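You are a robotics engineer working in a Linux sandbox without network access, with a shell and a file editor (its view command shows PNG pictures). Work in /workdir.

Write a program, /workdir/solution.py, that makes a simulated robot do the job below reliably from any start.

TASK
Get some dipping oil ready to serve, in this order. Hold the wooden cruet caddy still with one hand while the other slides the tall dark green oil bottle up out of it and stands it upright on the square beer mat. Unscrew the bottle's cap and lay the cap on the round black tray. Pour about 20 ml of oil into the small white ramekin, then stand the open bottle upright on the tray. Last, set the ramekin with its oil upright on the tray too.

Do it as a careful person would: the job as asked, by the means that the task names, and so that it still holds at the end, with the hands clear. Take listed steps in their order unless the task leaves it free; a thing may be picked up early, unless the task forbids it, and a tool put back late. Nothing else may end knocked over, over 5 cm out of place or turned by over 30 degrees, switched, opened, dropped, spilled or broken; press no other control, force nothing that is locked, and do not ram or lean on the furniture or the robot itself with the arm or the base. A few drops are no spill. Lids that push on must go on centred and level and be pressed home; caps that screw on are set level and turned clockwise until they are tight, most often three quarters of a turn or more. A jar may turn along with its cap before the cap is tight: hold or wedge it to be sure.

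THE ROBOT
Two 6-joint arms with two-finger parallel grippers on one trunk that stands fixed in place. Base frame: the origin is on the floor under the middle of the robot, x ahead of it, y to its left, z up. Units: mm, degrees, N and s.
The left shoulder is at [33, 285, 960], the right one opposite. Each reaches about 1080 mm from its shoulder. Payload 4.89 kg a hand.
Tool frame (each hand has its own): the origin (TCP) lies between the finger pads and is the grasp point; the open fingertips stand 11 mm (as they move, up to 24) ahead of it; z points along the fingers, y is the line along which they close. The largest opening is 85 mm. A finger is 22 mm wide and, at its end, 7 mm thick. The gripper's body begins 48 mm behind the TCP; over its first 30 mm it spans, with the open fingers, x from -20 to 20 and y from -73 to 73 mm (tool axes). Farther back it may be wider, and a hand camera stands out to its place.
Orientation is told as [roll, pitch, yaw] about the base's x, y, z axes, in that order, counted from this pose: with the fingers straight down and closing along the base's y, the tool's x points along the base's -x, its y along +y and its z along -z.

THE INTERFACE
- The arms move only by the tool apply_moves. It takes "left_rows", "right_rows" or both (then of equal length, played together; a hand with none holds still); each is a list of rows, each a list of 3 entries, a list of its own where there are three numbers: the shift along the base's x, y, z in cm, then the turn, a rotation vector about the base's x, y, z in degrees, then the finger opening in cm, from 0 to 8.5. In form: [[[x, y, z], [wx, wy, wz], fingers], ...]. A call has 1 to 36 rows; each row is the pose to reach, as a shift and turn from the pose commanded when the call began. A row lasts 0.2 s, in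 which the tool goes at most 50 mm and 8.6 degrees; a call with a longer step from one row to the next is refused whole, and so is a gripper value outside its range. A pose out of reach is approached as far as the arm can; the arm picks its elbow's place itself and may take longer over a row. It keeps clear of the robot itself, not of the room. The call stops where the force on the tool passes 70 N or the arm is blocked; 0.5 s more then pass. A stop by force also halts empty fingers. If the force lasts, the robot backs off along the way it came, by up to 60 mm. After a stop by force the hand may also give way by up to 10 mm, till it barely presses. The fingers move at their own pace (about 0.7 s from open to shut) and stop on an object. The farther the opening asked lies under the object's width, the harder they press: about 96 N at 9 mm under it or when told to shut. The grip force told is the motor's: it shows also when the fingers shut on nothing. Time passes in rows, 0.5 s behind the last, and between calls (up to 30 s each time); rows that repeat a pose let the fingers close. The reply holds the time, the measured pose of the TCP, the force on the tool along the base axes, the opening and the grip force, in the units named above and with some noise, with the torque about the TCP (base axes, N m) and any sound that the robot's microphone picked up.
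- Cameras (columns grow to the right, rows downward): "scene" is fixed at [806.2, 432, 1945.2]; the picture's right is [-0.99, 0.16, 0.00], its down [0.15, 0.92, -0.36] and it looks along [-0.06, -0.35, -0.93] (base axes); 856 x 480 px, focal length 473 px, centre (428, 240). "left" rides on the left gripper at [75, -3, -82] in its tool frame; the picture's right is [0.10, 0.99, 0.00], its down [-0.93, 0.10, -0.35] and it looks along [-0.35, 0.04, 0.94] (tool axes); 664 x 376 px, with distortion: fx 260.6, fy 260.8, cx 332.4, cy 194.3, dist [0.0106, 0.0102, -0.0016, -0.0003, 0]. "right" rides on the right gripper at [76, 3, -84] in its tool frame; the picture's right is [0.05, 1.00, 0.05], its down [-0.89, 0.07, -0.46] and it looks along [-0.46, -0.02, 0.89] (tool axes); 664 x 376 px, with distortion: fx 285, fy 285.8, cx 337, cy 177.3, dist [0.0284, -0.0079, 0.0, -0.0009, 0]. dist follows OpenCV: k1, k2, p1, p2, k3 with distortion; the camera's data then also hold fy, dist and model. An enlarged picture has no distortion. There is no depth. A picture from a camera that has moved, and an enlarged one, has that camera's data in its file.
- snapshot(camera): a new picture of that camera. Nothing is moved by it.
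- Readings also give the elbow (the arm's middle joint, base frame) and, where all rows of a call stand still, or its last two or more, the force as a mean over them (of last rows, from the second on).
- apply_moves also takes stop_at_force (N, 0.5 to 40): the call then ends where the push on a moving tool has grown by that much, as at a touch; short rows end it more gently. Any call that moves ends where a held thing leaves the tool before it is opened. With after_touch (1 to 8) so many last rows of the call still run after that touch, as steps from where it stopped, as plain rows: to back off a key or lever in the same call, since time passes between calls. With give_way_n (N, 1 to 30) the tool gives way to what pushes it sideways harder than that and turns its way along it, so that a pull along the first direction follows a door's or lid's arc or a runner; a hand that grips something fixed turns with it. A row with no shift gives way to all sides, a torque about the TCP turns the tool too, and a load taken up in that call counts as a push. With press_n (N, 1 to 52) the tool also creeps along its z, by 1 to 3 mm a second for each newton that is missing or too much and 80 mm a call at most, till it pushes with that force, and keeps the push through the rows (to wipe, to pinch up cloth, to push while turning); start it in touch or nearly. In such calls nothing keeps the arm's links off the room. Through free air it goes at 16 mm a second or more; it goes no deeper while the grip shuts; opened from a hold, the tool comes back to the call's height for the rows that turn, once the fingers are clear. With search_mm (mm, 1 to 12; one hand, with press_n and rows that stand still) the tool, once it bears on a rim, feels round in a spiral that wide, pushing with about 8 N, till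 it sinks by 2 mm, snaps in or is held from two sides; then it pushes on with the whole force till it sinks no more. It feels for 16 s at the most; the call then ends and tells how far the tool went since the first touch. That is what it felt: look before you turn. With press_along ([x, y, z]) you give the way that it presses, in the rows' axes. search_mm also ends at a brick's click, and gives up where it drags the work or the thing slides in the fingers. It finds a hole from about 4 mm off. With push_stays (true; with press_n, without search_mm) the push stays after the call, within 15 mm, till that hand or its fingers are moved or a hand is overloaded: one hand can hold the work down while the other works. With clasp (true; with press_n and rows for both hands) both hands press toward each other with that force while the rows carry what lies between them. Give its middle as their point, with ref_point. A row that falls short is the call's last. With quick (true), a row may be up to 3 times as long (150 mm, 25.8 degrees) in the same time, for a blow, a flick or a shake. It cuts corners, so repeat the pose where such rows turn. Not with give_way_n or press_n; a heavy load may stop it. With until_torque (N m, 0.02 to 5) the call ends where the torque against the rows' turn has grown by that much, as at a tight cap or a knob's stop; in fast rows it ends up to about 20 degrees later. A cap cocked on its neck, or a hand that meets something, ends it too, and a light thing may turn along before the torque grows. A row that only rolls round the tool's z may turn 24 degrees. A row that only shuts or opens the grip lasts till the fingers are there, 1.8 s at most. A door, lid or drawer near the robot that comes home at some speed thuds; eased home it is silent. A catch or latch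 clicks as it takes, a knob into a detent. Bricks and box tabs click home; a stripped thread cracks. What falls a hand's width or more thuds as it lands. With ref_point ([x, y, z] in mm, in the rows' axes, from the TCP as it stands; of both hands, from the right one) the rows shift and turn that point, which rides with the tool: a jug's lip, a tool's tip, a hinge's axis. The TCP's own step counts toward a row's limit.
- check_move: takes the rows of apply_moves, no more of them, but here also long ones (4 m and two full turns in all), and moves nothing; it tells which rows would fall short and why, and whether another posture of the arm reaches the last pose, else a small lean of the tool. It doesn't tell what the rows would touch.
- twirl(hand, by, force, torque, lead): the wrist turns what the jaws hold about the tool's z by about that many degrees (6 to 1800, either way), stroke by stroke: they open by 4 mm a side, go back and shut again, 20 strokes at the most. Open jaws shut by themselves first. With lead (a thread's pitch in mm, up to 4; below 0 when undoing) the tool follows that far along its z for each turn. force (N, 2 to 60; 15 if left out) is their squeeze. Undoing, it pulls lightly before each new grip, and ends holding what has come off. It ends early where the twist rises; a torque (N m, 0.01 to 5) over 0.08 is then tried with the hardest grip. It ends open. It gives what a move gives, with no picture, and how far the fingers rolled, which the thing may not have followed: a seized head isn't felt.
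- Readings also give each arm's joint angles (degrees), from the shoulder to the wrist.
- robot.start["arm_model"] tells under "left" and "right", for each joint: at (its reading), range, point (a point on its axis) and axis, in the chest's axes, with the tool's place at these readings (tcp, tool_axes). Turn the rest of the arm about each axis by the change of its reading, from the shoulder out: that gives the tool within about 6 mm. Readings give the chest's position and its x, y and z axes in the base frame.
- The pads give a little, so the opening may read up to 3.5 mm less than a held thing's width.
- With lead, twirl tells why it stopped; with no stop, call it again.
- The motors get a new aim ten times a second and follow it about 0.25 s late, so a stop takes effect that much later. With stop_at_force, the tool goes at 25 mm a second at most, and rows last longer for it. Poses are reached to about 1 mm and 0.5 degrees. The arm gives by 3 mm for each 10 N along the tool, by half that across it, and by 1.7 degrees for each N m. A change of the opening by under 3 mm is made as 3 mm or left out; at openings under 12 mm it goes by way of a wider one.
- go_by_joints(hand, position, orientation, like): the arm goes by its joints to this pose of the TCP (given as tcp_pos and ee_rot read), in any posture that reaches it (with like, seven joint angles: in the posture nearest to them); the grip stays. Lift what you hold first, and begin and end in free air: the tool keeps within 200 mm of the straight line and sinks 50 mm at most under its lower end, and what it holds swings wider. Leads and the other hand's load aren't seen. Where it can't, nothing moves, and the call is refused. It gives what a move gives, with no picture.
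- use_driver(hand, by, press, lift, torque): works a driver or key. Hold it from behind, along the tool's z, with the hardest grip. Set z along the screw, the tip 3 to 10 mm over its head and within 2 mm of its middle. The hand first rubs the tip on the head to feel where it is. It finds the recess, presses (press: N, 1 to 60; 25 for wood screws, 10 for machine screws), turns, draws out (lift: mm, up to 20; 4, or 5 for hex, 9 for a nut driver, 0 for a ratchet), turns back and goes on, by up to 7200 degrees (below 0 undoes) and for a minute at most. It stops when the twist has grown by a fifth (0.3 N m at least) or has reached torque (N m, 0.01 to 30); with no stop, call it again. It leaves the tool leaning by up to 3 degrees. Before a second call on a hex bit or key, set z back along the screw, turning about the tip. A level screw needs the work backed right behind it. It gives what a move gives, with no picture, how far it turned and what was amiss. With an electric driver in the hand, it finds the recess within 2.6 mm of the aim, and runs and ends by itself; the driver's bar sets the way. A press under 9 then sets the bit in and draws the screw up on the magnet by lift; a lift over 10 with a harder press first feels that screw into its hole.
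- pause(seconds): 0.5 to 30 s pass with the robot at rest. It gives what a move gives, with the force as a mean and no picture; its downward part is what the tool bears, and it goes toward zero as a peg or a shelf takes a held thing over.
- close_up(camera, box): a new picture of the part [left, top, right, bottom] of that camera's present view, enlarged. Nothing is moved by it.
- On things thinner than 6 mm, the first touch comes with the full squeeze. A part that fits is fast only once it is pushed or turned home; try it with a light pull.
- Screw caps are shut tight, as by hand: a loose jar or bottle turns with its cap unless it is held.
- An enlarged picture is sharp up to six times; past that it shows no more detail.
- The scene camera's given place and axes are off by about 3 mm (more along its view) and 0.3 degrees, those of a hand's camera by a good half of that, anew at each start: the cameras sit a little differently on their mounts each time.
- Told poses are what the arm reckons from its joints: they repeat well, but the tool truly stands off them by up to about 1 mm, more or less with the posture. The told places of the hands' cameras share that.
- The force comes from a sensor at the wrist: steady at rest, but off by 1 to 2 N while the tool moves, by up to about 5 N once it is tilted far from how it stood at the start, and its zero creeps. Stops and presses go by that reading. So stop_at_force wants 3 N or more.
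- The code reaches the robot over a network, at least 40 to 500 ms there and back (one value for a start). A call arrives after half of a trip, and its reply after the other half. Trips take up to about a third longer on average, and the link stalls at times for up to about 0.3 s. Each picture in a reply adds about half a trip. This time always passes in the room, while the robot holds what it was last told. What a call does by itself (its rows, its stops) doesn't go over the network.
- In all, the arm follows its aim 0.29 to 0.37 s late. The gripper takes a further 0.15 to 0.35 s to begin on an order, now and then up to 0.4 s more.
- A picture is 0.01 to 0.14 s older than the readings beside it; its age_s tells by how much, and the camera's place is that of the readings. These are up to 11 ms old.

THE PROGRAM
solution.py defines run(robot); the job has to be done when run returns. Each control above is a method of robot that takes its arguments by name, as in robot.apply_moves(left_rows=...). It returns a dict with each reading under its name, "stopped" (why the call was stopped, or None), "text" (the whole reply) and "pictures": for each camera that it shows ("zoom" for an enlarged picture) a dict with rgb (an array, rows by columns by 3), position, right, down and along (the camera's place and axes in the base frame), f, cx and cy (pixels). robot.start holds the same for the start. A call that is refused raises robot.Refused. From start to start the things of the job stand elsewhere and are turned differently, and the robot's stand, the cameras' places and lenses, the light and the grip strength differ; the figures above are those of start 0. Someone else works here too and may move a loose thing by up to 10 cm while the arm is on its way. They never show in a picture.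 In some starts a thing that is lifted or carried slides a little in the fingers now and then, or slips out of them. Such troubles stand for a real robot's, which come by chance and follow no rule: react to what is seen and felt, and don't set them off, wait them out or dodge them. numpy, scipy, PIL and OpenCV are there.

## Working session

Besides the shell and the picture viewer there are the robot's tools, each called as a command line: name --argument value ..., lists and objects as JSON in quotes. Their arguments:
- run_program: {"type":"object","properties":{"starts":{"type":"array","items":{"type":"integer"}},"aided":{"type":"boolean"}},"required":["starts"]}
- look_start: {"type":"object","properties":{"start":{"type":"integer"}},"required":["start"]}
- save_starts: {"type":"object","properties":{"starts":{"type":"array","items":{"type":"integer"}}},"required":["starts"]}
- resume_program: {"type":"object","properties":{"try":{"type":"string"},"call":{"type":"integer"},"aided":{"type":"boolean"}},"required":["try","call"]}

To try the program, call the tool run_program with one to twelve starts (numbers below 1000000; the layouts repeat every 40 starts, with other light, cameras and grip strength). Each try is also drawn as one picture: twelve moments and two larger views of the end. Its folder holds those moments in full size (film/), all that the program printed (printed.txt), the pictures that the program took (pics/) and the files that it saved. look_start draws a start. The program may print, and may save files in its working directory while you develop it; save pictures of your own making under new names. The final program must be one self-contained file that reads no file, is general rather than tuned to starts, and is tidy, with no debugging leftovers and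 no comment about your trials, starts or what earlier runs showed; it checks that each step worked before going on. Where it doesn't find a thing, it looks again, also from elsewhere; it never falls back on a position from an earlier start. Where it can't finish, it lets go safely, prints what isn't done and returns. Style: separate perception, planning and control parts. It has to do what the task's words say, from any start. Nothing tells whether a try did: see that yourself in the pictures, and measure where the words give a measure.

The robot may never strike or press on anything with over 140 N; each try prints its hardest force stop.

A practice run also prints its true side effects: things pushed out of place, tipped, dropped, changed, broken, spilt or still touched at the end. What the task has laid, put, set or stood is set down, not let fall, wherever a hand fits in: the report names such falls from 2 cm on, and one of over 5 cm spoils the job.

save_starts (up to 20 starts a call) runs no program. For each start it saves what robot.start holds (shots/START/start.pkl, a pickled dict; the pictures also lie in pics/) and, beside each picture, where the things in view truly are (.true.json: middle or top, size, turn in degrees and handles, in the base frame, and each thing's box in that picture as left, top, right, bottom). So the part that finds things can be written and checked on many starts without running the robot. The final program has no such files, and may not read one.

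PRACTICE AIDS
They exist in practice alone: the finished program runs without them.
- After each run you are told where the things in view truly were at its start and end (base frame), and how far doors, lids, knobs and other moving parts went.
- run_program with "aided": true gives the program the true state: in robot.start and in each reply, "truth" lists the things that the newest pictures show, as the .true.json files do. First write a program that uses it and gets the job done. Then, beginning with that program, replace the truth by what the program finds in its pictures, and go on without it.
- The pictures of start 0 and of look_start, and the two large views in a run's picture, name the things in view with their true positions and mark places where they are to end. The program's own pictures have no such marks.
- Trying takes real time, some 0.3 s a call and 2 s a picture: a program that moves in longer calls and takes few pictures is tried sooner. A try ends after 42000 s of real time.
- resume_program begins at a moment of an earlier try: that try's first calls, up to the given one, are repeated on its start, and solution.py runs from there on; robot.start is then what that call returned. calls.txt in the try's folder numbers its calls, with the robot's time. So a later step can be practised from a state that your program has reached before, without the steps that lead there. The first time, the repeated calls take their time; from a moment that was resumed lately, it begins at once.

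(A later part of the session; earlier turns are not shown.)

```bash
cd /workdir && cat parts/00_base.py parts/05_model.py
```

```text
"""Get dipping oil ready to serve with a two-armed robot.

The file has five parts: geometry, perception (outlines of the things fitted to
the pictures), planning (kinematics, clearances, grasps and paths), control
(the calls to the robot) and the job itself.  Lengths are in mm, angles in
degrees, and poses are 4 x 4 matrices in the base frame.
"""
import time
from copy import copy
from dataclasses import dataclass, replace
from itertools import chain, product

import cv2
import numpy as np
from scipy.sparse.csgraph import dijkstra
from scipy.spatial import ConvexHull, cKDTree
from scipy.spatial.distance import cdist
from scipy.spatial.transform import Rotation

HANDS = ("left", "right")
OTHER = {"left": "right", "right": "left"}
EX, EY, EZ = np.eye(3)

# Nominal shapes.  A thing's frame has its origin in the middle of its foot.
BOTTLE_PROFILE = np.array([(0, 27), (160, 27), (222, 11), (313, 11)], float)   # height, radius
BOTTLE_HEIGHT = 313.0
CAP_RADIUS, CAP_HEIGHT, CAP_TOP = 14.0, 22.0, 316.0
CADDY_HALF = np.array([80.0, 83.0])
CADDY_WALL, CADDY_FLOOR, CADDY_BOARD = 82.0, 8.0, 7.0
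ROD_RADIUS = 4.5
HANDLE_HALF = np.array([(79, 82), (81, 270), (77, 285), (51, 341), (41, 358),
                        (28, 371), (14, 378), (0, 380.5)])                     # y, z
RAMEKIN_RADIUS, RAMEKIN_HEIGHT, RAMEKIN_BEAD = 45.3, 46.0, 2.5
MAT_HALF, MAT_THICKNESS = 50.0, 1.7
TRAY_RADIUS, TRAY_RIM, TRAY_FLOOR = 175.0, 24.0, 5.0
USUAL_TABLE_HEIGHT = 745.0      # where the search begins; the cameras tell the true one


class Failure(Exception):
    """A step could not be done."""


# =============================================================================
# Geometry
# =============================================================================

def norm(v):
    return np.linalg.norm(v, axis=-1)


def unit(v):
    v = np.asarray(v, float)
    return v / np.maximum(norm(v), 1e-9)[..., None]


def wrap(angle):
    return (angle + 180.0) % 360.0 - 180.0


def heading(angle):
    """Level unit vector(s) at an azimuth."""
    a = np.radians(angle)
    return np.stack([np.cos(a), np.sin(a), np.zeros_like(a)], -1)


def azimuth(v):
    return np.degrees(np.arctan2(v[..., 1], v[..., 0]))


def angle_between(a, b):
    return np.degrees(np.arccos(np.clip(np.sum(unit(a) * unit(b), -1), -1, 1)))


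def frame(position=(0, 0, 0), axes=np.eye(3)):
    position, axes = np.asarray(position, float), np.asarray(axes, float)
    pose = np.zeros(np.broadcast_shapes(position.shape[:-1], axes.shape[:-2]) + (4, 4))
    pose[..., :3, :3], pose[..., :3, 3], pose[..., 3, 3] = axes, position, 1.0
    return pose


def turn(axis, angle):
    """Pose(s) that turn about an axis through the origin."""
    vector = np.asarray(axis, float) * np.asarray(angle, float)[..., None]
    axes = Rotation.from_rotvec(vector.reshape(-1, 3), degrees=True).as_matrix()
    return frame(axes=axes.reshape(vector.shape + (3,)))


def slide(axis, distance):
    """Pose(s) that shift along an axis."""
    return frame(np.asarray(axis, float) * np.asarray(distance, float)[..., None])


def upright(position, yaw=0.0):
    return frame(position) @ turn(EZ, yaw)


def origin(pose):
    return pose[..., :3, 3]


def yaw_of(pose):
    return azimuth(pose[..., :3, 0])


def inverse(pose):
    return np.linalg.inv(pose)


def rotate(pose, vectors):
    return vectors @ np.swapaxes(pose[..., :3, :3], -1, -2)


def transform(pose, points):
    """Points (M, 3) as pose(s) (..., 4, 4) place them: (..., M, 3)."""
    return rotate(pose, points) + origin(pose)[..., None, :]


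def turn_between(a, b):
    """Rotation vector, in base axes, that takes pose a to pose(s) b."""
    return Rotation.from_matrix(b[..., :3, :3] @ a[:3, :3].T).as_rotvec(degrees=True)


def blend(a, b, shares):
    """Poses at these shares of the straight way from a to b."""
    return frame(origin(a) + shares[:, None] * (origin(b) - origin(a)), (turn(turn_between(a, b), shares) @ a)[:, :3, :3])


def line(poses, step=10.0, step_angle=3.0):
    """Poses along straight legs through the given ones, both ends included."""
    path = [poses[0][None]]
    for a, b in zip(poses[:-1], poses[1:]):
        count = np.ceil(max(norm(origin(b) - origin(a)) / step, norm(turn_between(a, b)) / step_angle, 1e-6))
        path.append(blend(a, b, np.arange(1, count + 1) / count))
    return np.concatenate(path)


def resample(corners, step):
    """Evenly spaced points of a polyline, and its directions there."""
    corners = np.asarray(corners, float)
    legs = np.diff(corners, axis=0)
    run = np.r_[0, np.cumsum(norm(legs))]
    count = max(1, round(run[-1] / step))
    at = (np.arange(count) + 0.5) * run[-1] / count
    points = np.stack([np.interp(at, run, column) for column in corners.T], -1)
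    return points, unit(legs)[np.searchsorted(run, at) - 1]


def ring(radius, height, count):
    """Points of a level circle, anticlockwise, and its directions there."""
    angles = (np.arange(count) + 0.5) * 360.0 / count
    return radius * heading(angles) + height * EZ, heading(angles + 90.0)


def rectangle(half_x, half_y, height):
    return [(sx * half_x, sy * half_y, height)
            for sx, sy in ((1, -1), (1, 1), (-1, 1), (-1, -1), (1, -1))]


def grid(*ranges):
    return np.stack(np.meshgrid(*ranges, indexing="ij"), -1).reshape(-1, len(ranges)).astype(float)


def spread(half, step):
    """Multiples of step that cover -half .. half."""
    count = int(np.ceil(half / step - 0.5))
    return step * np.arange(-count, count + 1)


def handle_curve():
    side = np.vstack([HANDLE_HALF, HANDLE_HALF[-2::-1] * (-1, 1)])
    return np.c_[np.zeros(len(side)), side]


# =============================================================================
# Models of the robot and the things, as balls (x, y, z, radius)
# =============================================================================

GRAIN = 4.5
NO_BALLS = np.zeros((0, 4))
FINGERS_DOWN = np.diag([-1.0, 1.0, -1.0, 1.0])


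def balls_at(points, radius):
    points = np.asarray(points, float)
    return np.concatenate([points, np.broadcast_to(radius, points.shape[:-1])[..., None]], -1)


def placed(pose, balls):
    return balls_at(transform(pose, balls[:, :3]), balls[:, 3])


def bottle_solid():
    heights = np.r_[27.0:220.0:14.0, 226.0:290.0:9.0]
    return np.vstack([balls_at(heights[:, None] * EZ, np.interp(heights, *BOTTLE_PROFILE.T)),
                      balls_at([294.0 * EZ, 304.0 * EZ], 15.5), balls_at(ring(22.5, GRAIN, 10)[0], GRAIN)])


def caddy_solid():
    walls = [resample(rectangle(*(CADDY_HALF - 4.0), height), 7.0)[0]
             for height in np.arange(CADDY_WALL - 4.0, 0.0, -9.0)]
    return np.vstack([balls_at(np.vstack(walls + [resample(handle_curve(), 4.0)[0]]), GRAIN),
                      balls_at(grid([40], [-42, 42], [50, 76]), 22.0)])


SOLIDS = {"bottle": bottle_solid(), "caddy": caddy_solid(), "mat": NO_BALLS,
          "cap": balls_at([CAP_HEIGHT / 2 * EZ], 16.0),
          "tray": balls_at(ring(TRAY_RADIUS - GRAIN, TRAY_RIM - GRAIN, 150)[0], GRAIN),
          "ramekin": balls_at(np.vstack([ring(40.5, height, 26)[0] for height in (5, 24, 41.5)]), GRAIN)}
FOOTPRINTS = {"bottle": ring(27.0, 0, 12)[0], "cap": ring(CAP_RADIUS, 0, 8)[0],
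              "ramekin": ring(RAMEKIN_RADIUS, 0, 16)[0], "tray": ring(TRAY_RADIUS, 0, 36)[0],
              "mat": np.array(rectangle(MAT_HALF, MAT_HALF, 0)), "caddy": np.array(rectangle(*CADDY_HALF, 0))}


def gripper_balls(opening):
    """The gripper with its camera, in the tool frame."""
    half, tip = opening / 2, 26.0 - 13.0 * (opening / 85.0) ** 2.7
    side = np.vstack([balls_at(grid([-6.5, 6.5], [half + 3.5], tip - np.array([4, 13, 23, 33])), GRAIN),
                      balls_at([(0, half + 10, tip - 44), (0, half + 16, tip - 60)], [12.0, 14.0]),
                      balls_at([(0, 16 + 0.5 * half, -50), (0, 44 + 0.22 * half, -72), (0, 18, -74)], 20.0),
                      balls_at([(82, 12, -98), (-42, 6, -100)], 23.0)])
    return np.vstack([side, side * (1, -1, 1, 1), balls_at([(55, 0, -125)], 24.0),
                      balls_at(grid([0], [0], [-112, -145, -180, -215, -255]), [38, 40, 40, 42, 52])])


def tool_axes(yaw, pitch, roll=0.0):
    """The tool pointing along an azimuth and down by pitch; unrolled, its camera is underneath."""
    return turn(EZ, yaw) @ turn(EY, np.asarray(pitch) - 90.0) @ FINGERS_DOWN @ turn(EZ, roll)


def tool_pose(reply, hand):
    axes = Rotation.from_euler("xyz", reply[hand + "_ee_rot"], degrees=True).as_matrix()
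    return frame(reply[hand + "_tcp_pos"], axes) @ FINGERS_DOWN


class Arm:
    """Inverse kinematics of an arm in the posture it starts in: elbow up, wrist unflipped."""

    def __init__(self, hand, start):
        model = start["arm_model"][hand]
        base, _, _, elbow, wrist, bend, centre = np.array(model["point"], float)
        across = np.array(model["axis"][1])
        self.sign = np.sign(model["axis"][0][2])
        self.base = base + start["chest position"]
        self.offset = abs((bend - base) @ across)
        self.upper, self.fore = (norm(np.cross(link, across)) for link in (elbow - base, wrist - elbow))
        self.link = abs((centre - bend) @ model["axis"][5])
        self.tool = (model["tcp"] - bend) @ np.array(model["tool_axes"][2])
        self.limits = np.delete(np.array(model["range"], float), 2, 0) + (4.0, -4.0)
        self.limits[2, 0], self.limits[4, 0] = 10.0, 12.0
        self.mount = inverse(tool_pose(start, hand)) @ View(hand, start["pictures"][hand]).pose

    def posture(self, poses):
        """Joint angles (..., 6) for tool poses, and the balls of the links (..., M, 4)."""
        x, z = poses[..., :3, 0], poses[..., :3, 2]
        centre = origin(poses) - self.tool * z - self.base
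        out = np.sqrt(np.maximum(norm(centre[..., :2]) ** 2 - self.offset ** 2, 1.0))
        swing = azimuth(centre) - self.sign * np.degrees(np.arctan2(self.offset, out))
        ahead, inward = heading(swing), self.sign * heading(swing + 90.0)
        dip = np.arctan2(-np.sum(z * ahead, -1), -z[..., 2])
        link = np.cos(dip)[..., None] * ahead - np.sin(dip)[..., None] * EZ
        out, up = out - self.link * np.cos(dip), centre[..., 2] + self.link * np.sin(dip)
        bend = np.arccos(np.clip((out ** 2 + up ** 2 - self.upper ** 2 - self.fore ** 2)
                                 / (2 * self.upper * self.fore), -1, 1))
        lean = np.arctan2(out, up) - np.arctan2(self.fore * np.sin(bend), self.upper + self.fore * np.cos(bend))
        roll = np.arctan2(self.sign * np.sum(np.cross(x, link) * z, -1), -np.sum(x * link, -1))
        angles = np.stack([self.sign * swing, np.degrees(lean), np.degrees(bend),
                           wrap(np.degrees(lean + bend - dip) - 100.0) + 100.0,
                           angle_between(z, inward), np.degrees(roll)], -1)

        elbow = self.upper * (np.sin(lean)[..., None] * ahead + np.cos(lean)[..., None] * EZ)
        wrist = out[..., None] * ahead + up[..., None] * EZ
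        parts = [(elbow, 62.0), (wrist - 8.0 * inward, 52.0), (wrist + 65.0 * inward, 44.0),
                 (wrist + self.offset * inward - 12.0 * link, 52.0), (wrist + self.offset * inward + 45.0 * link, 44.0)]
        parts += [(elbow + share * (wrist - elbow), 46.0) for share in np.arange(1, 8) / 8]
        parts += [(share * elbow + 150.0 * inward, 70.0) for share in (0.25, 0.5, 0.75, 1.0)]
        points, radii = zip(*parts)
        return angles, balls_at(self.base + np.stack(points, -2), radii)

    def leeway(self, angles):
        """Degrees to the nearest joint limit; below zero the pose is out of reach."""
        return np.minimum(angles - self.limits[:, 0], self.limits[:, 1] - angles).min(-1)


class World:
    """What is known of the room and the robot."""

    def __init__(self, start):
        self.arms = {hand: Arm(hand, start) for hand in HANDS}
        self.tools, self.openings = {}, {}
        self.poses = {}             # thing -> pose
        self.held = {}              # hand -> (thing, tool pose in the thing's frame)
        self.dropped = set()        # things that have to be found again
        self.capped = True
        self.table_z = None
        self.table = None           # points known to lie on the table
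        self.middle = None          # of the things, as they stood at first
        self.clutter = NO_BALLS
        self.update(start)

    def update(self, reply):
        for hand in HANDS:
            self.tools[hand], self.openings[hand] = tool_pose(reply, hand), max(reply[hand + "_grip_width"], 0.0)
        for hand, (name, grip) in self.held.items():
            if name != "caddy":
                self.poses[name] = self.tools[hand] @ inverse(grip)

    def parts(self, name):
        return ("bottle", "cap") if self.capped and name in ("bottle", "cap") else (name,)

    def riders(self, name):
        """The things that stand on or in a thing."""
        return [other for other in ("bottle", "cap", "ramekin")
                if name in ("caddy", "tray") and other in self.poses and not self.holder(other)
                and outside_hull(self.footprint(name), self.position(other)) < 0]

    def set_pose(self, name, pose):
        if norm(transform(pose, FOOTPRINTS[name]) - self.footprint(name)).max() > 10.0:
            for rider in self.riders(name):
                self.poses[rider] = frame(origin(pose @ inverse(self.poses[name]) @ self.poses[rider]))
        self.poses[name] = pose
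        if self.holder(name):
            self.attach(self.holder(name), name)

    def attach(self, hand, name):
        self.held[hand] = name, inverse(self.poses[name]) @ self.tools[hand]

    def drop(self, hand):
        """Takes what has slipped out of a hand to have landed straight under it."""
        name, _ = self.held.pop(hand)
        if name != "caddy":
            self.poses[name] = frame((*self.position(name)[:2], self.ground(self.position(name))))
        self.dropped.add(name)

    def ground(self, position):
        floors = {"caddy": CADDY_FLOOR, "tray": TRAY_FLOOR, "mat": MAT_THICKNESS}
        return self.table_z + sum(floor for name, floor in floors.items() if outside_hull(self.footprint(name), position) < 0)

    def imagine(self, name, pose):
        """The world as it would be with a thing set down and both hands free."""
        later = copy(self)
        later.poses, later.held = dict(self.poses), {}
        later.set_pose(name, pose)
        return later

    def holder(self, name):
        return next((hand for hand, (held, _) in self.held.items() if held == name), None)

    def position(self, name):
        return origin(self.poses[name])

    def footprint(self, name):
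        return transform(self.poses[name], FOOTPRINTS[name])

    def bottle_in_caddy(self):
        x, y, z = origin(inverse(self.poses["caddy"]) @ self.poses["bottle"])
        return max(abs(x), abs(y)) < CADDY_HALF[0] and z < CADDY_WALL

    def gear(self, hand):
        """The gripper and its load, in the tool frame."""
        balls = gripper_balls(self.openings[hand])
        if hand in self.held:
            name, grip = self.held[hand]
            balls = np.vstack([balls, placed(inverse(grip), SOLIDS[name])])
        return balls

    def arm_balls(self, hand):
        tool = self.tools[hand]
        return np.vstack([self.arms[hand].posture(tool)[1], placed(tool, gripper_balls(self.openings[hand]))])

    def thing_balls(self, without=()):
        return np.vstack([NO_BALLS] + [placed(pose, SOLIDS[name])
                                       for name, pose in self.poses.items() if name not in without])
```

```bash
cd /workdir && cat parts/40_job.py
```

```text
# =============================================================================
# The job
# =============================================================================

OIL_WANTED, OIL_ENOUGH, OIL_ON_ITS_WAY = 20.0, 17.5, 1.0
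MOVED = 14.0        # a thing that is found farther than this from where it was needs a new plan
ATTEMPTS = 4


def displacement(before, after, point):
    return norm(transform(after @ inverse(before), point[None])[0] - point)


class Job:
    """The steps of the job; each takes up the work wherever an earlier attempt left it."""

    def __init__(self, robot):
        self.robot, self.world = robot, World(robot.start)
        self.eyes, self.hands = Eyes(robot, self.world), Hands(robot, self.world)
        self.caddy_home = None      # where the caddy was slid from
        self.oil = 0.0
        self.dry_tilt = 60.0        # how far the bottle leans without any oil running out

    # ---- getting about and looking

    def free_hands(self):
        return [hand for hand in HANDS if hand not in self.world.held]

    def stand_back(self, hand, sweep=NO_BALLS):
        """Takes a free hand to a lookout that is clear of the other arm and of what that will sweep."""
        goal = plan_lookout(self.world, hand, np.vstack([sweep, self.world.arm_balls(OTHER[hand])]))
        if norm(origin(goal) - origin(self.world.tools[hand])) > 10.0:
            self.hands.travel(hand, goal, OPEN)

    def go_to(self, stance, goal, opening=None):
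        if OTHER[stance.hand] not in self.world.held:
            self.stand_back(OTHER[stance.hand], stance.sweep(Space(self.world, stance.hand)))
        self.hands.travel(stance.hand, goal, opening)

    def look_around(self, target, without=()):
        """Takes the free hands to one view of a target after another, pausing at each."""
        for elevation, distance in ((45.0, 400.0), (65.0, 480.0), (35.0, 600.0)):
            for hand in self.free_hands():
                space = Space(self.world, hand, others=self.world.arm_balls(OTHER[hand]))
                sight_space = Space(self.world, hand, without, self.world.arm_balls(OTHER[hand]))
                poses, merits = viewpoints(sight_space, target + 40.0 * EZ, [distance], [elevation], 10.0)
                merits = space.rate(poses[:, None], gripper_balls(OPEN), merits)
                if np.isfinite(merits.max()):
                    self.hands.travel(hand, poses[merits.argmax()], OPEN)
                    yield hand

    def find(self, name):
        """Brings a thing's pose up to date, from other viewpoints if need be."""
        if self.eyes.locate(name):
            return
        middle = transform(self.world.poses[name], self.eyes.outline(name).middle[None])[0]
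        if not any(self.eyes.locate(name, 160.0) for _ in self.look_around(middle, (name, "caddy", "bottle"))):
            raise Failure(f"the {name} is not to be seen")

    def survey(self):
        world, eyes = self.world, self.eyes
        names = ("mat", "ramekin", "tray", "caddy")
        world.poses, world.table_z, eyes.scene_error = {}, USUAL_TABLE_HEIGHT, np.zeros(3)
        overview = eyes.snapshot("scene")
        for name in names[:3]:
            world.poses.update((name, pose) for pose in eyes.scan(overview, name)[:1])
        world.middle = np.mean([origin(pose) for pose in world.poses.values()], 0)
        world.poses = {}
        for hand in HANDS:
            self.stand_back(hand)

        views, groups = [eyes.snapshot(camera) for camera in ("scene", *HANDS)], {}
        for name in names:
            elsewhere = (eyes.snapshot(hand) for hand in self.look_around(world.middle + 250.0 * EZ, names))
            groups[name] = eyes.discover(name, chain(views, elsewhere))
            if not groups[name]:
                raise Failure(f"the {name} is not to be seen")
            world.table_z = np.average([origin(pose)[2] for pose in world.poses.values()],
                                       weights=[1 / eyes.doubts[found][2, 2] for found in world.poses])
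        eyes.chart(groups, views)
        elsewhere = self.look_around(world.position("caddy") + 180.0 * EZ, names)
        if not any(eyes.discover_bottle() for _ in chain([None], elsewhere)):
            raise Failure("the bottle is not to be seen")

    # ---- taking and setting down

    def take(self, name, plan):
        """Grips a thing as planned, following it if it is moved, and lifts it; returns the hand."""
        world, hands = self.world, self.hands
        for _ in range(ATTEMPTS):
            stance, before = plan(), world.poses[name]
            self.go_to(stance, stance.way_in[0], stance.grip.opening)
            self.find(name)
            stayed = norm(origin(world.tools[stance.hand]) - origin(stance.way_in[0])) < MOVED
            if stayed and displacement(before, world.poses[name], origin(stance.path[0])) < MOVED:
                break
        else:
            raise Failure(f"the {name} does not stay where it was seen")
        stance = stance.moved(world.poses[name] @ inverse(before))
        hands.reach_in(stance, 12.0)
        hands.close(stance.hand)
        if len(stance.path) > 1:
            hands.trace(stance.hand, stance.path[1:])
        return stance.hand

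    def put(self, hand, plan, support=None):
        """Sets a hand's load down as planned, following the support if it is moved."""
        world, hands = self.world, self.hands
        name = hands.grips[hand].thing
        for _ in range(ATTEMPTS):
            stance, before = plan(), world.poses.get(support)
            self.go_to(stance, stance.path[-1])
            if support is None:
                break
            self.eyes.locate(support)
            shift = world.position(support) - origin(before)
            if norm(shift) < MOVED:
                stance = stance.moved(frame(shift))
                hands.trace(hand, stance.path[-1:])
                break
        else:
            raise Failure(f"the {support} does not stay where it was seen")
        hands.lower(hand, LIFT)
        hands.release(hand)
        world.poses[name] = frame(origin(stance.place))

    def recover(self):
        """Draws back a hand that was left empty at a thing, and finds what was dropped."""
        for hand in self.free_hands():
            if hand in self.hands.grips:
                self.hands.release(hand)
        for name in sorted(self.world.dropped):
            self.find(name)
            self.world.dropped.remove(name)

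    def let_go(self):
        """Sets down whatever is still held, at the nearest good place, and takes the hands away."""
        for hand, grip in list(self.hands.grips.items()):
            if grip.thing == "caddy":
                self.hands.release(hand)
            else:
                self.put(hand, lambda: plan_resting_place(self.world, hand, grip))
        self.clear_hands()

    def relay(self, name, next_hand, grips):
        """Moves a thing, with whichever hand can, to where the next hand can take it with one of the grips."""
        world = self.world
        hand = world.holder(name) or self.take(name, lambda: best(
            [way for free in self.free_hands() for way in carrying(world, free, GRIPS[name], table_spots(world, name))],
            f"take the {name}"))
        self.put(hand, lambda: plan_relay(world, hand, self.hands.grips[hand], next_hand, grips))

    def fetch(self, name, hand, grips, positions):
        """Gets a thing into a hand, with a grip that can set it down at one of the positions."""
        world = self.world
        if world.holder(name) != hand:
            if world.holder(name) or not carrying(world, hand, grips, positions()):
                self.relay(name, hand, grips)
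            self.take(name, lambda: best(carrying(world, hand, grips, positions()), f"take the {name}"))

    def on_tray(self, name):
        return norm((self.world.position(name) - self.world.position("tray"))[:2]) < tray_room(self.world, name)

    def bring_to_tray(self, name, grips):
        world, hands = self.world, self.hands
        spots = lambda: tray_spots(world, name)
        if world.holder(name) or not self.on_tray(name):
            self.find("tray")
            hand = world.holder(name)
            if hand is None:
                self.find(name)
                ways = [way for hand in HANDS for way in carrying(world, hand, grips, spots())]
                hand = ranked(ways)[0].hand if ways else tray_hand(world)
            elif not stances(Space(world, hand), hands.grips[hand], spots()):
                hand = OTHER[hand]
            self.fetch(name, hand, grips, spots)
            self.put(hand, lambda: plan_tray_place(world, hand, hands.grips[hand]), "tray")
        self.find(name)
        self.find("tray")
        if not self.on_tray(name):
            raise Failure(f"the {name} is not on the tray")

    # ---- the steps

    def slide_caddy(self, goal):
        hand = self.take("caddy", lambda: best(caddy_slides(self.world, goal, 2.0), "slide the caddy"))
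        self.hands.release(hand)
        self.world.set_pose("caddy", goal)
        self.find("caddy")

    def steady_caddy(self):
        """Takes hold of the caddy, after sliding it round if both hands cannot get at it; returns the hand."""
        world = self.world
        if world.holder("caddy"):
            self.hands.release(world.holder("caddy"))
        if not steadying_holds(world):
            if self.caddy_home is None:
                self.caddy_home = world.poses["caddy"]
            self.slide_caddy(plan_caddy_place(world))
        return self.take("caddy", lambda: best(steadying_holds(world), "hold the caddy"))

    def put_caddy_back(self):
        if self.caddy_home is not None:
            self.slide_caddy(plan_caddy_return(self.world, self.caddy_home))

    def bottle_to_mat(self):
        world, hands = self.world, self.hands
        on_mat = lambda: norm((world.position("bottle") - world.position("mat"))[:2]) < MAT_HALF - 28.0
        hand = world.holder("bottle")
        if hand is None and world.bottle_in_caddy():
            taker = OTHER[self.steady_caddy()]
            hand = self.take("bottle", lambda: best(extractions(world, taker), "draw out the bottle"))
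        elif hand is None and not on_mat():
            hand = self.take("bottle", lambda: best(
                [way for free in self.free_hands() for way in carrying(world, free, NECK_GRIPS, mat_spots(world))],
                "take the bottle"))
        if hand:
            self.eyes.locate("mat")
            self.put(hand, lambda: best(mat_stances(Space(world, hand), hands.grips[hand]), "reach the mat"), "mat")
        if world.holder("caddy"):
            hands.release(world.holder("caddy"))
        self.find("bottle")
        self.find("mat")
        if not on_mat():
            raise Failure("the bottle is not on the mat")

    def grip_bottle(self):
        """Gets the bottle's body into the hand that is not on the tray's side, and returns that hand."""
        hand = OTHER[tray_hand(self.world)]
        self.fetch("bottle", hand, BODY_GRIPS, lambda: self.world.position("bottle"))
        return hand

    def unscrew_cap(self):
        world, hands = self.world, self.hands
        if not world.capped:
            return
        holder = self.grip_bottle()
        opener = OTHER[holder]
        stance = plan_unscrewing(world, holder, hands.grips[holder])
        self.go_to(stance, stance.path[0])
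        stance = best(cap_stances(Space(world, opener, ["bottle"]), world.poses["bottle"]), "reach the cap")
        hands.travel(opener, stance.way_in[0], CAP_GRIP.opening)
        world.poses["cap"] = stance.place
        if not self.eyes.locate("cap", 30.0, 1):
            raise Failure("the cap is not to be seen")
        stance = stance.moved(world.poses["cap"] @ inverse(stance.place))
        hands.reach_in(stance, 8.0)
        if not hands.unscrew(opener):
            raise Failure("the cap did not come off")
        world.capped = False
        hands.hold(opener)
        hands.trace(opener, [slide(EZ, 45.0) @ world.tools[opener]], 8.0)
        roll = world.arms[opener].posture(world.tools[opener])[0][5] * world.arms[opener].sign
        hands.follow(opener, world.tools[opener] @ turn(EZ, np.linspace(0.0, -roll, 12)))

    def cap_to_tray(self):
        self.bring_to_tray("cap", [CAP_GRIP])

    def pour_oil(self):
        world, hands = self.world, self.hands
        hand = self.grip_bottle()
        watcher = OTHER[hand]
        self.stand_back(watcher)
        self.find("ramekin")
        if not pourings(world, hand):
            self.relay("bottle", hand, BODY_GRIPS)
            self.relay("ramekin", hand, RIM_GRIPS)
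            self.grip_bottle()
        before, pouring = world.position("ramekin"), best(pourings(world, hand), "pour into the ramekin")
        hands.travel(hand, pouring.poses(world, POUR_TILTS[0]))
        hands.travel(watcher, plan_watch(world, pouring)[0], OPEN)
        try:
            self.lean(pouring, 60.0)
            self.find("ramekin")
            if norm(world.position("ramekin") - before) > MOVED:
                raise Failure("the ramekin is not where it was")
            gauge = OilGauge(self.eyes, watcher)
            self.oil = gauge.read()
            while self.oil < OIL_ENOUGH:
                self.trickle(pouring, gauge)
                self.lean(pouring, self.dry_tilt - 7.0, rest=7)
                self.oil = gauge.read()
        finally:
            if world.holder("bottle"):
                self.lean(pouring, POUR_TILTS[0])

    def lean(self, pouring, tilt, rest=0):
        now = angle_between(self.world.poses["bottle"][:3, 2], EZ)
        tilts = np.linspace(now, tilt, 2 + int(abs(tilt - now) / 4.0))[1:]
        self.hands.trace(pouring.hand, pouring.poses(self.world, tilts), 20.0, rest)

    def trickle(self, pouring, gauge):
        """Leans the bottle on in small steps while little runs out, until the rest is on its way."""
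        tilt, no_oil = self.dry_tilt, min(self.oil + 0.3, 5.0)
        while tilt < POUR_TILTS[-1]:
            self.dry_tilt = tilt
            tilt += np.interp(tilt, (60.0, 73.0, 80.0, 83.0), (7.0, 4.0, 1.1, 0.55))
            self.lean(pouring, tilt, rest=5)
            readings, gain = [], np.inf
            while len(readings) < 4 or gain > 0.25:
                self.oil = gauge.read()
                readings.append(self.oil)
                gain = np.mean(np.diff(readings[-3:])) if len(readings) > 1 else 0.0
                if self.oil + OIL_ON_ITS_WAY + 1.4 * gain >= OIL_WANTED:
                    return
                if self.oil < no_oil:
                    break
                time.sleep(0.4)
        raise Failure("no more oil comes")

    def bottle_to_tray(self):
        self.bring_to_tray("bottle", BODY_GRIPS)

    def ramekin_to_tray(self):
        self.bring_to_tray("ramekin", RIM_GRIPS)

    def clear_hands(self):
        for hand in sorted(self.free_hands(), key=lambda hand: -origin(self.world.tools[hand])[0]):
            self.stand_back(hand)

    def attempt(self, what, step):
        """Tries a step a few times; tells whether it was done."""
        for _ in range(ATTEMPTS):
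            try:
                self.recover()
                step()
                return True
            except (Failure, self.robot.Refused) as trouble:
                print(f"Trying to {what}: {trouble}")
        return False


def run(robot):
    job = Job(robot)
    steps = [("find the things", job.survey),
             ("stand the bottle on the beer mat", job.bottle_to_mat),
             ("leave the caddy in its place", job.put_caddy_back),
             ("unscrew the cap", job.unscrew_cap),
             ("lay the cap on the tray", job.cap_to_tray),
             ("pour the oil", job.pour_oil),
             ("stand the bottle on the tray", job.bottle_to_tray),
             ("set the ramekin on the tray", job.ramekin_to_tray),
             ("take the hands away", job.clear_hands)]
    for index, (what, step) in enumerate(steps):
        if not job.attempt(what, step):
            job.attempt("let go", job.let_go)
            print("Not done:", "; ".join(what for what, _ in steps[index:]))
            return
    print(f"Done, with about {job.oil:.0f} ml of oil in the ramekin.")
```

```bash
cd /workdir && cat parts/10_see.py parts/12_clutter.py
```

```text
# =============================================================================
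# Perception
# =============================================================================

class View:
    """A picture with the camera that took it."""

    def __init__(self, camera, picture):
        self.camera = camera
        self.rgb = np.asarray(picture["rgb"])
        self.size = np.array(self.rgb.shape[1::-1])
        axes = np.column_stack([picture["right"], picture["down"], picture["along"]])
        self.pose = frame(picture["position"], Rotation.from_matrix(axes).as_matrix())
        self.focal = np.array([picture["f"], picture.get("fy", picture["f"])], float)
        self.centre = np.array([picture["cx"], picture["cy"]], float) - 0.5
        self.distortion = picture.get("dist")

    @property
    def eye(self):
        return origin(self.pose)

    def project(self, points):
        """Pixel coordinates and depths of points."""
        local = (np.asarray(points, float) - self.eye) @ self.pose[:3, :3]
        xy = local[..., :2] / np.maximum(local[..., 2:], 1.0)
        if self.distortion is not None:
            k1, k2, p1, p2, k3 = self.distortion
            x, y = np.moveaxis(np.clip(xy, -1.5, 1.5), -1, 0)
            r2 = x * x + y * y
            xy = xy * (1 + r2 * (k1 + r2 * (k2 + r2 * k3)))[..., None] + np.stack(
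                [2 * p1 * x * y + p2 * (r2 + 2 * x * x), p1 * (r2 + 2 * y * y) + 2 * p2 * x * y], -1)
        return xy * self.focal + self.centre, local[..., 2]

    def pixels_per_mm(self, point):
        return self.focal[0] / max(self.project(point)[1], 40.0)

    def log_colour(self, shrink=1.0, blur=1.0):
        """The picture in logarithms, where shade and colour cast only add a constant."""
        rgb = self.rgb.astype(np.float32)
        if shrink < 1.0:
            rgb = cv2.resize(rgb, None, fx=shrink, fy=shrink, interpolation=cv2.INTER_AREA)
        return np.log(cv2.GaussianBlur(rgb, (0, 0), blur) + 12.0)

    def open_pixels(self, balls, point):
        """1 where none of the balls (x, y, z, radius) stands in front of a point's distance."""
        mask = np.ones(self.rgb.shape[:2], np.uint8)
        balls = balls[norm(balls[:, :3] - self.eye) < norm(point - self.eye) + 20.0]
        balls = balls[self.project(balls[:, :3])[1] > balls[:, 3] + 5.0]
        sight = unit(balls[:, :3] - self.eye)
        across = unit(np.cross(sight, self.pose[:3, 1]))
        circle = heading(np.arange(0, 360, 30))[:, :2] @ np.stack([across, np.cross(sight, across)], 1)
        for corners in self.project(balls[:, None, :3] + balls[:, None, 3:] * circle)[0]:
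            cv2.fillConvexPoly(mask, np.clip(corners, -2e4, 2e4).round().astype(np.int32), 0)
        return mask


def sample(image, uv, outside=None):
    """Bilinear samples of an image; beyond its border they repeat it, or take the value given."""
    flat = uv.reshape(-1, 2).astype(np.float32)
    padded = np.resize(flat, (len(flat) // 1024 + 1, 1024, 2))
    border = cv2.BORDER_REPLICATE if outside is None else cv2.BORDER_CONSTANT
    values = cv2.remap(image.astype(np.float32, copy=False), padded, None, cv2.INTER_LINEAR,
                       borderMode=border, borderValue=(outside or 0,) * 4)
    return values.reshape((-1,) + image.shape[2:])[:len(flat)].reshape(uv.shape[:-1] + image.shape[2:])


# How the inner side of an edge differs from the outer one, as weights of log red, green and blue.
WHITER, LIGHTER, DARKER, GREYER, WARMER, UNLIKE = range(6)
CONTRASTS = np.array([(0, .4, .6), (.6, .4, 0), (-.6, -.2, -.2), (-1.3, .1, .7),
                      (1.3, .5, -1.5), (.4, .3, .3)], np.float32)


class Outline:
    """The edges by which a thing is recognised.

    Each is a point and a direction on a rod; the edge is that rod's right-hand
    silhouette.  It shows when the line of sight has a positive share along its facing.
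    The roughness is how far the edges that a picture shows may lie off on the whole.
    """

    def __init__(self, *pieces, roughness=0.3):
        self.roughness = roughness
        columns = [np.concatenate(column) for column in zip(*pieces)]
        self.points, self.tangents, self.radii, self.kinds, self.facings = columns
        self.middle = (self.points.min(0) + self.points.max(0)) / 2

    @staticmethod
    def piece(curve, kind, radius=0.0, facing=(0, 0, 0)):
        points, tangents = curve
        return (points, tangents, np.broadcast_to(radius, len(points)),
                np.full(len(points), kind), np.broadcast_to(facing, points.shape))

    @staticmethod
    def rod(curve, kind, radius):
        return [Outline.piece((curve[0], sign * curve[1]), kind, radius) for sign in (1, -1)]

    def seen(self, view, pose):
        """Edge points, their pixels, outward pixel normals, and which of them show."""
        centres = transform(pose, self.points)
        sight = unit(centres - view.eye)
        tangents = unit(rotate(pose, self.tangents))
        outward = np.cross(sight, tangents)
        points = centres + self.radii[:, None] * unit(outward)
        uv, depth = view.project(points)
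        along = unit(view.project(points + tangents)[0] - uv)
        shows = ((np.sum(rotate(pose, self.facings) * sight, -1) >= 0)
                 & (norm(outward) > 0.22) & (depth > 30.0))
        return points, uv, np.stack([-along[..., 1], along[..., 0]], -1), shows


def radial(curve):
    return unit(curve[0] * (1, 1, 0))


def ramekin_outline():
    rim = ring(RAMEKIN_RADIUS - RAMEKIN_BEAD, RAMEKIN_HEIGHT - RAMEKIN_BEAD, 56)
    foot = ring(40.2, 3.0, 40)
    return Outline(Outline.piece(rim, WHITER, RAMEKIN_BEAD, radial(rim) - 0.06 * EZ),
                   Outline.piece((rim[0][::2], -rim[1][::2]), UNLIKE, RAMEKIN_BEAD, -radial(rim)[::2]),
                   Outline.piece(foot, WHITER, 3.0, -radial(foot) + 0.1 * EZ))


def mat_outline():
    corners = np.array(rectangle(MAT_HALF, MAT_HALF, MAT_THICKNESS))
    return Outline(*[Outline.piece(resample([0.88 * a + 0.12 * b, 0.12 * a + 0.88 * b], 6.0), WHITER)
                     for a, b in zip(corners[:-1], corners[1:])])


def tray_outline():
    return Outline(Outline.piece(ring(TRAY_RADIUS - 2.0, TRAY_RIM - 2.0, 72), GREYER, 2.0), roughness=2.0)


def caddy_outline():
    pieces = Outline.rod(resample(handle_curve(), 22.0), WARMER, ROD_RADIUS)
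    inner = resample(rectangle(*(CADDY_HALF - CADDY_BOARD), CADDY_WALL - 1.0)[::-1], 19.0)
    outer = resample(rectangle(*CADDY_HALF, CADDY_WALL - 1.0), 20.5)
    return Outline(*pieces, Outline.piece(inner, LIGHTER),
                   Outline.piece(outer, UNLIKE, facing=np.cross(outer[1], EZ)), roughness=1.0)


def bottle_outline(capped, lowest=0.0):
    """The bottle from a height up: a caddy hides what is below its wall."""
    axis = resample([(lowest + 10.0) * EZ, 284.0 * EZ], 9.0)
    pieces = Outline.rod(axis, DARKER, np.interp(axis[0][:, 2], *BOTTLE_PROFILE.T))
    if capped:
        top = ring(CAP_RADIUS - 0.3, CAP_TOP, 16)
        pieces += Outline.rod(resample([297.0 * EZ, 314.0 * EZ], 5.0), UNLIKE, CAP_RADIUS)
        pieces += [Outline.piece(top, UNLIKE, facing=facing) for facing in (-EZ, -radial(top))]
    else:
        top = ring(11.0, BOTTLE_HEIGHT, 16)
        pieces.append(Outline.piece(top, DARKER, facing=radial(top)))
    if not lowest:
        foot = ring(26.5, 1.0, 20)
        pieces.append(Outline.piece(foot, DARKER, facing=-radial(foot)))
    return Outline(*pieces, roughness=0.8)


def cap_outline():
    return Outline(Outline.piece(ring(CAP_RADIUS - 0.2, CAP_HEIGHT, 28), UNLIKE),
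                   *Outline.rod(resample([3.0 * EZ, 20.0 * EZ], 4.0), UNLIKE, CAP_RADIUS))


OUTLINES = {"ramekin": ramekin_outline(), "mat": mat_outline(), "tray": tray_outline(),
            "caddy": caddy_outline(), "cap": cap_outline()}
SEARCH_STEP, SEARCH_TILE, DIRECTIONS = 4.0, 60.0, 24
IN_VIEW = 0.35      # the least share of an outline that has to show


def edge_agreement(colour, kind, normals, at=None, faint=0.02):
    """How well the gradient of one contrast fits outward normals: 0 .. 1, at pixels or everywhere."""
    channel = colour @ CONTRASTS[kind]
    slope = np.dstack([cv2.Sobel(channel, cv2.CV_32F, *order, scale=-1 / 8) for order in ((1, 0), (0, 1))])
    if at is not None:
        slope = sample(slope, at)
    slope /= np.sqrt(np.sum(slope * slope, -1, keepdims=True) + np.float32(faint ** 2))
    cosine = slope @ normals.T.astype(np.float32) if at is None else np.sum(slope * normals, -1)
    square = np.square(cosine if kind == UNLIKE else np.maximum(cosine, 0))
    return square * square


def search(view, outline, open_pixels, poses, reach, keep=3):
    """The best matches among the poses, each shifted level by up to reach (x, y)."""
    middle = transform(poses[0], outline.middle[None])[0]
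    shrink = min(1.0, 0.5 / view.pixels_per_mm(middle))
    colour = view.log_colour(shrink, 1.0)
    height, width = colour.shape[:2]
    mask = cv2.resize(open_pixels, (width, height), interpolation=cv2.INTER_NEAREST)[..., None]
    kinds, kind_index = np.unique(outline.kinds, return_inverse=True)
    normals = heading(np.arange(DIRECTIONS) * 360.0 / DIRECTIONS)[:, :2]
    votes = np.zeros((len(kinds) + 1, DIRECTIONS, height + 2, width + 2), np.int8)
    for layer, kind in zip(votes, kinds):
        layer[:, 1:-1, 1:-1] = np.moveaxis((edge_agreement(colour, kind, normals) - 0.2) * 100 * mask, -1, 0)

    reach = np.broadcast_to(reach, 2)
    tiles = grid(spread(reach[0], SEARCH_TILE), spread(reach[1], SEARCH_TILE), [0])
    steps = grid(*[spread(min(r, SEARCH_TILE / 2), SEARCH_STEP) for r in reach]).astype(np.float32)
    matches = []
    for tile in tiles:
        anchors = frame(tile) @ poses
        points, uv, normal, shows = outline.seen(view, anchors)
        if np.mean(np.all((uv > 0) & (uv < view.size), -1)) < 0.15:
            continue
        drift = np.stack([view.project(points + axis)[0] - uv for axis in (EX, EY)], -1) * shrink
        pixel = ((uv + 0.5) * shrink + 1.0).astype(np.float32)[..., None] + drift.astype(np.float32) @ steps.T
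        direction = np.round(azimuth(normal) * DIRECTIONS / 360.0).astype(int) % DIRECTIONS
        layer = np.where(shows, kind_index, len(kinds)) * DIRECTIONS + direction
        index = (layer[..., None].astype(np.int32) * (height + 2)
                 + np.clip(pixel[..., 1, :], 0, height + 1).astype(np.int32)) * (width + 2)
        index += np.clip(pixel[..., 0, :], 0, width + 1).astype(np.int32)
        total = votes.take(index).sum(1, dtype=np.int32)
        which, step = np.unravel_index(total.argmax(), total.shape)
        matches.append((total[which, step], frame((*steps[step], 0)) @ anchors[which]))
    best = []
    for _, pose in sorted(matches, key=lambda match: -match[0]):
        if len(best) < keep and all(norm(origin(pose) - origin(other)) > 15.0 for other in best):
            best.append(pose)
    return best


def nudge(pose, freedom, amounts):
    """A pose changed in its own frame: shifted (x, y, z), turned (X, Y, Z) or widened (s)."""
    for letter, amount in zip(freedom, amounts):
        if letter == "s":
            pose = pose @ np.diag([1 + amount / 100, 1 + amount / 100, 1, 1])
        else:
            axis = np.eye(3)["xyz".index(letter.lower())]
            pose = pose @ (slide(axis, amount) if letter.islower() else turn(axis, amount))
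    return pose


def nearest_edges(colour, outline, uv, normals, reach):
    """For each edge of an outline: how many pixels outward the picture's edge lies, and its strength."""
    offsets = np.linspace(-reach, reach, 33)
    profile = np.exp(sample(colour, uv[:, None] + offsets[:, None] * normals[:, None]))
    profile /= profile.mean(1, keepdims=True)
    slope = -np.gradient(np.einsum("msc,mc->ms", profile, CONTRASTS[outline.kinds]), offsets, axis=1)
    slope = np.where(outline.kinds[:, None] == UNLIKE, np.abs(slope), slope)
    peaks = (slope[:, 1:-1] >= slope[:, :-2]) & (slope[:, 1:-1] > slope[:, 2:])
    merit = peaks * np.maximum(slope[:, 1:-1], 0) * (1 - 0.7 * (offsets[1:-1] / reach) ** 2)
    rows, peak = np.arange(len(uv)), merit.argmax(1) + 1
    before, top, after = (slope[rows, peak + k] for k in (-1, 0, 1))
    fraction = np.clip(0.5 * (after - before) / np.maximum(2 * top - before - after, 1e-6), -1, 1)
    return offsets[peak] + fraction * (offsets[1] - offsets[0]), merit.max(1)


@dataclass
class Sighting:
    """Where a camera saw a thing or, with no camera, where it is remembered."""
    pose: np.ndarray
    doubt: np.ndarray       # covariance of the position
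    match: float = 0.6      # share of the edges in sight that were found
    in_sight: float = 1.0   # share of the outline that nothing hides
    camera: str = None

    @property
    def merit(self):
        return (self.match - 0.3) * self.in_sight ** 0.5

    @property
    def convincing(self):
        return self.in_sight > IN_VIEW and self.merit > 0.25


def edge_shifts(view, outline, pose, freedom):
    """By how many pixels each edge moves outward for a unit of each freedom."""
    _, uv, normals, _ = outline.seen(view, pose)
    moved = [outline.seen(view, nudge(pose, letter, [0.1]))[1] - uv for letter in freedom]
    return np.einsum("kmc,mc->mk", moved, normals) / 0.1


def refine(view, mask, outline, pose, freedom):
    """Pulls an outline onto the edges of a view."""
    middle = transform(pose, outline.middle[None])[0]
    scale = view.pixels_per_mm(middle)
    colour = view.log_colour(blur=max(0.7, 0.4 * scale))
    for reach in (7.0, 5.0, 4.0, 3.0, 2.0, 2.0):
        _, uv, normals, shows = outline.seen(view, pose)
        gap, strength = nearest_edges(colour, outline, uv, normals, max(reach * scale, 2.0))
        slope, gap = edge_shifts(view, outline, pose, freedom) / scale, gap / scale
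        weight = shows * (sample(mask, uv, 0) > 0.99) * np.minimum(strength / 0.03, 1.0)
        change = np.zeros(len(freedom))
        for _ in range(6):
            trust = weight / (1 + ((gap - slope @ change) / (0.35 * reach)) ** 2) ** 2
            change = np.linalg.solve(slope.T * trust @ slope + 0.01 * np.eye(len(freedom)), slope.T * trust @ gap)
        pose = nudge(pose, freedom, change)

    _, uv, normals, shows = outline.seen(view, pose)
    gap, strength = nearest_edges(colour, outline, uv, normals, max(3.0 * scale, 2.5))
    agreement = np.zeros(len(uv))
    for kind in np.unique(outline.kinds):
        own = outline.kinds == kind
        agreement[own] = edge_agreement(colour, kind, normals[own], (uv + gap[:, None] * normals)[own], 0.012)
    visible = shows & (sample(mask, uv, 0) > 0.99)
    found = visible & (strength > 0) & (np.abs(gap) < 0.5 + 1.2 * scale) & (agreement > 0.5)

    slope = edge_shifts(view, outline, pose, "xyz" + freedom.strip("xyz"))[found] / (outline.roughness * scale + 0.1)
    fit_doubt = np.linalg.inv(slope.T @ slope / max(shows.sum(), 1) + 1e-4 * np.eye(slope.shape[1]))[:3, :3]
    doubt = pose[:3, :3] @ fit_doubt @ pose[:3, :3].T + (1.5 + 0.003 * norm(middle - view.eye)) ** 2 * np.eye(3)
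    return Sighting(pose, doubt, found.sum() / max(visible.sum(), 1), visible.sum() / max(shows.sum(), 1), view.camera)


def sight(view, outline, poses, reach, freedom, balls):
    """The best fit of an outline at the first of the poses or near any; balls may hide parts of it."""
    mask = view.open_pixels(balls, transform(poses[0], outline.middle[None])[0])
    fits = [refine(view, mask, outline, pose, freedom) for pose in (poses[0], *search(view, outline, mask, poses, reach))]
    return max(fits, key=lambda fit: fit.merit)


def variants(name, pose):
    """The ways a thing can be turned where it stands, and what a fit may change about them."""
    if name == "caddy":
        return pose @ turn(EZ, np.arange(0.0, 180.0, 5.0)), "xyZ"
    if name == "mat":
        return pose @ turn(EZ, np.arange(0.0, 90.0, 7.5)), "xyZ"
    return pose[None], "xy"


CLUTTER_CELL, CLUTTER_TOP = 8.0, 320.0
TABLE_X, TABLE_Y = np.arange(440.0, 1350.0, CLUTTER_CELL), np.arange(-800.0, 1000.0, CLUTTER_CELL)


def outside_hull(corners, points):
    """How far points lie outside the level convex hull of the corners."""
    sides = ConvexHull(corners[:, :2]).equations
    return (points[..., :2] @ sides[:, :2].T + sides[:, 2]).max(-1)


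def sharp_patches(marked, brightness):
    """The marked patches with a sharp border: things have one, a sheen has none."""
    count, labels = cv2.connectedComponents(marked)
    kernel = np.ones((3, 3), np.uint8)
    border = marked > cv2.erode(marked, kernel)
    sharp = cv2.morphologyEx(brightness, cv2.MORPH_GRADIENT, kernel)[border] > 0.4
    keep = np.bincount(labels[border], sharp, count) > 12 + 0.35 * np.bincount(labels[border], None, count)
    return keep[labels].astype(np.uint8)


def clutter_heights(views, table_z, known, balls):
    """Heights of the other things on the table, such as a standing menu, cell by cell.

    A cell is built up as far as its column looks pale from above, unless a hand's
    camera sees bare table at its foot.  Outside the scene camera's view the hands'
    cameras decide.  Known holds points of the things of the job; the balls cover
    these things and the arms.
    """
    levels = np.arange(5.0, CLUTTER_TOP, 10.0)
    points = grid(TABLE_X, TABLE_Y, table_z + levels).reshape(len(TABLE_X), len(TABLE_Y), -1, 3)
    feet = points[:, :, 0]
    slack = cv2.getStructuringElement(cv2.MORPH_ELLIPSE, (7, 7))
    from_above = np.zeros(points.shape[:3])
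    pale_votes, bare_foot = np.zeros(feet.shape[:2]), np.zeros(feet.shape[:2], bool)
    for view in views:
        colour, uv = view.log_colour(blur=0.5), view.project(points)[0]
        mask = view.open_pixels(balls, view.eye - 1e4 * EZ)
        between = uv[outside_hull(known, feet) < 0, 0]
        table = sample(colour, between)[sample(mask, between, 0) > 0.99]
        if len(table) < 50:
            continue
        red, green, blue = np.moveaxis(colour - np.median(table, 0), -1, 0)
        pale = sharp_patches(((green > 0.3) & (blue > 0.45)) * mask, green.copy())
        unlike = (np.hypot(red - green, blue - green) > 0.18) | (np.abs(green) > 0.45)
        pale, unlike = (sample((2.0 * cv2.dilate(marked * mask, slack) - 1.0) * mask, uv, 0)
                        for marked in (pale, unlike))
        if view.camera == "scene":
            from_above = pale
        else:
            pale_votes += pale[..., 3:15].mean(-1) > 0.4
            bare_foot |= unlike[..., :6].mean(-1) < -0.5
    rise = np.cumsum(from_above + 0.01, -1)
    heights = np.where(rise.max(-1) >= 4.0, levels[rise.argmax(-1)] + 10.0, 0.0)
    heights[(np.abs(from_above).sum(-1) < 4.0) & (rise[..., -1] > 0) & (pale_votes >= 2)] = CLUTTER_TOP
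    heights[bare_foot | (cKDTree(known[:, :2]).query(feet[..., :2])[0] < 18.0)] = 0.0
    return heights
```

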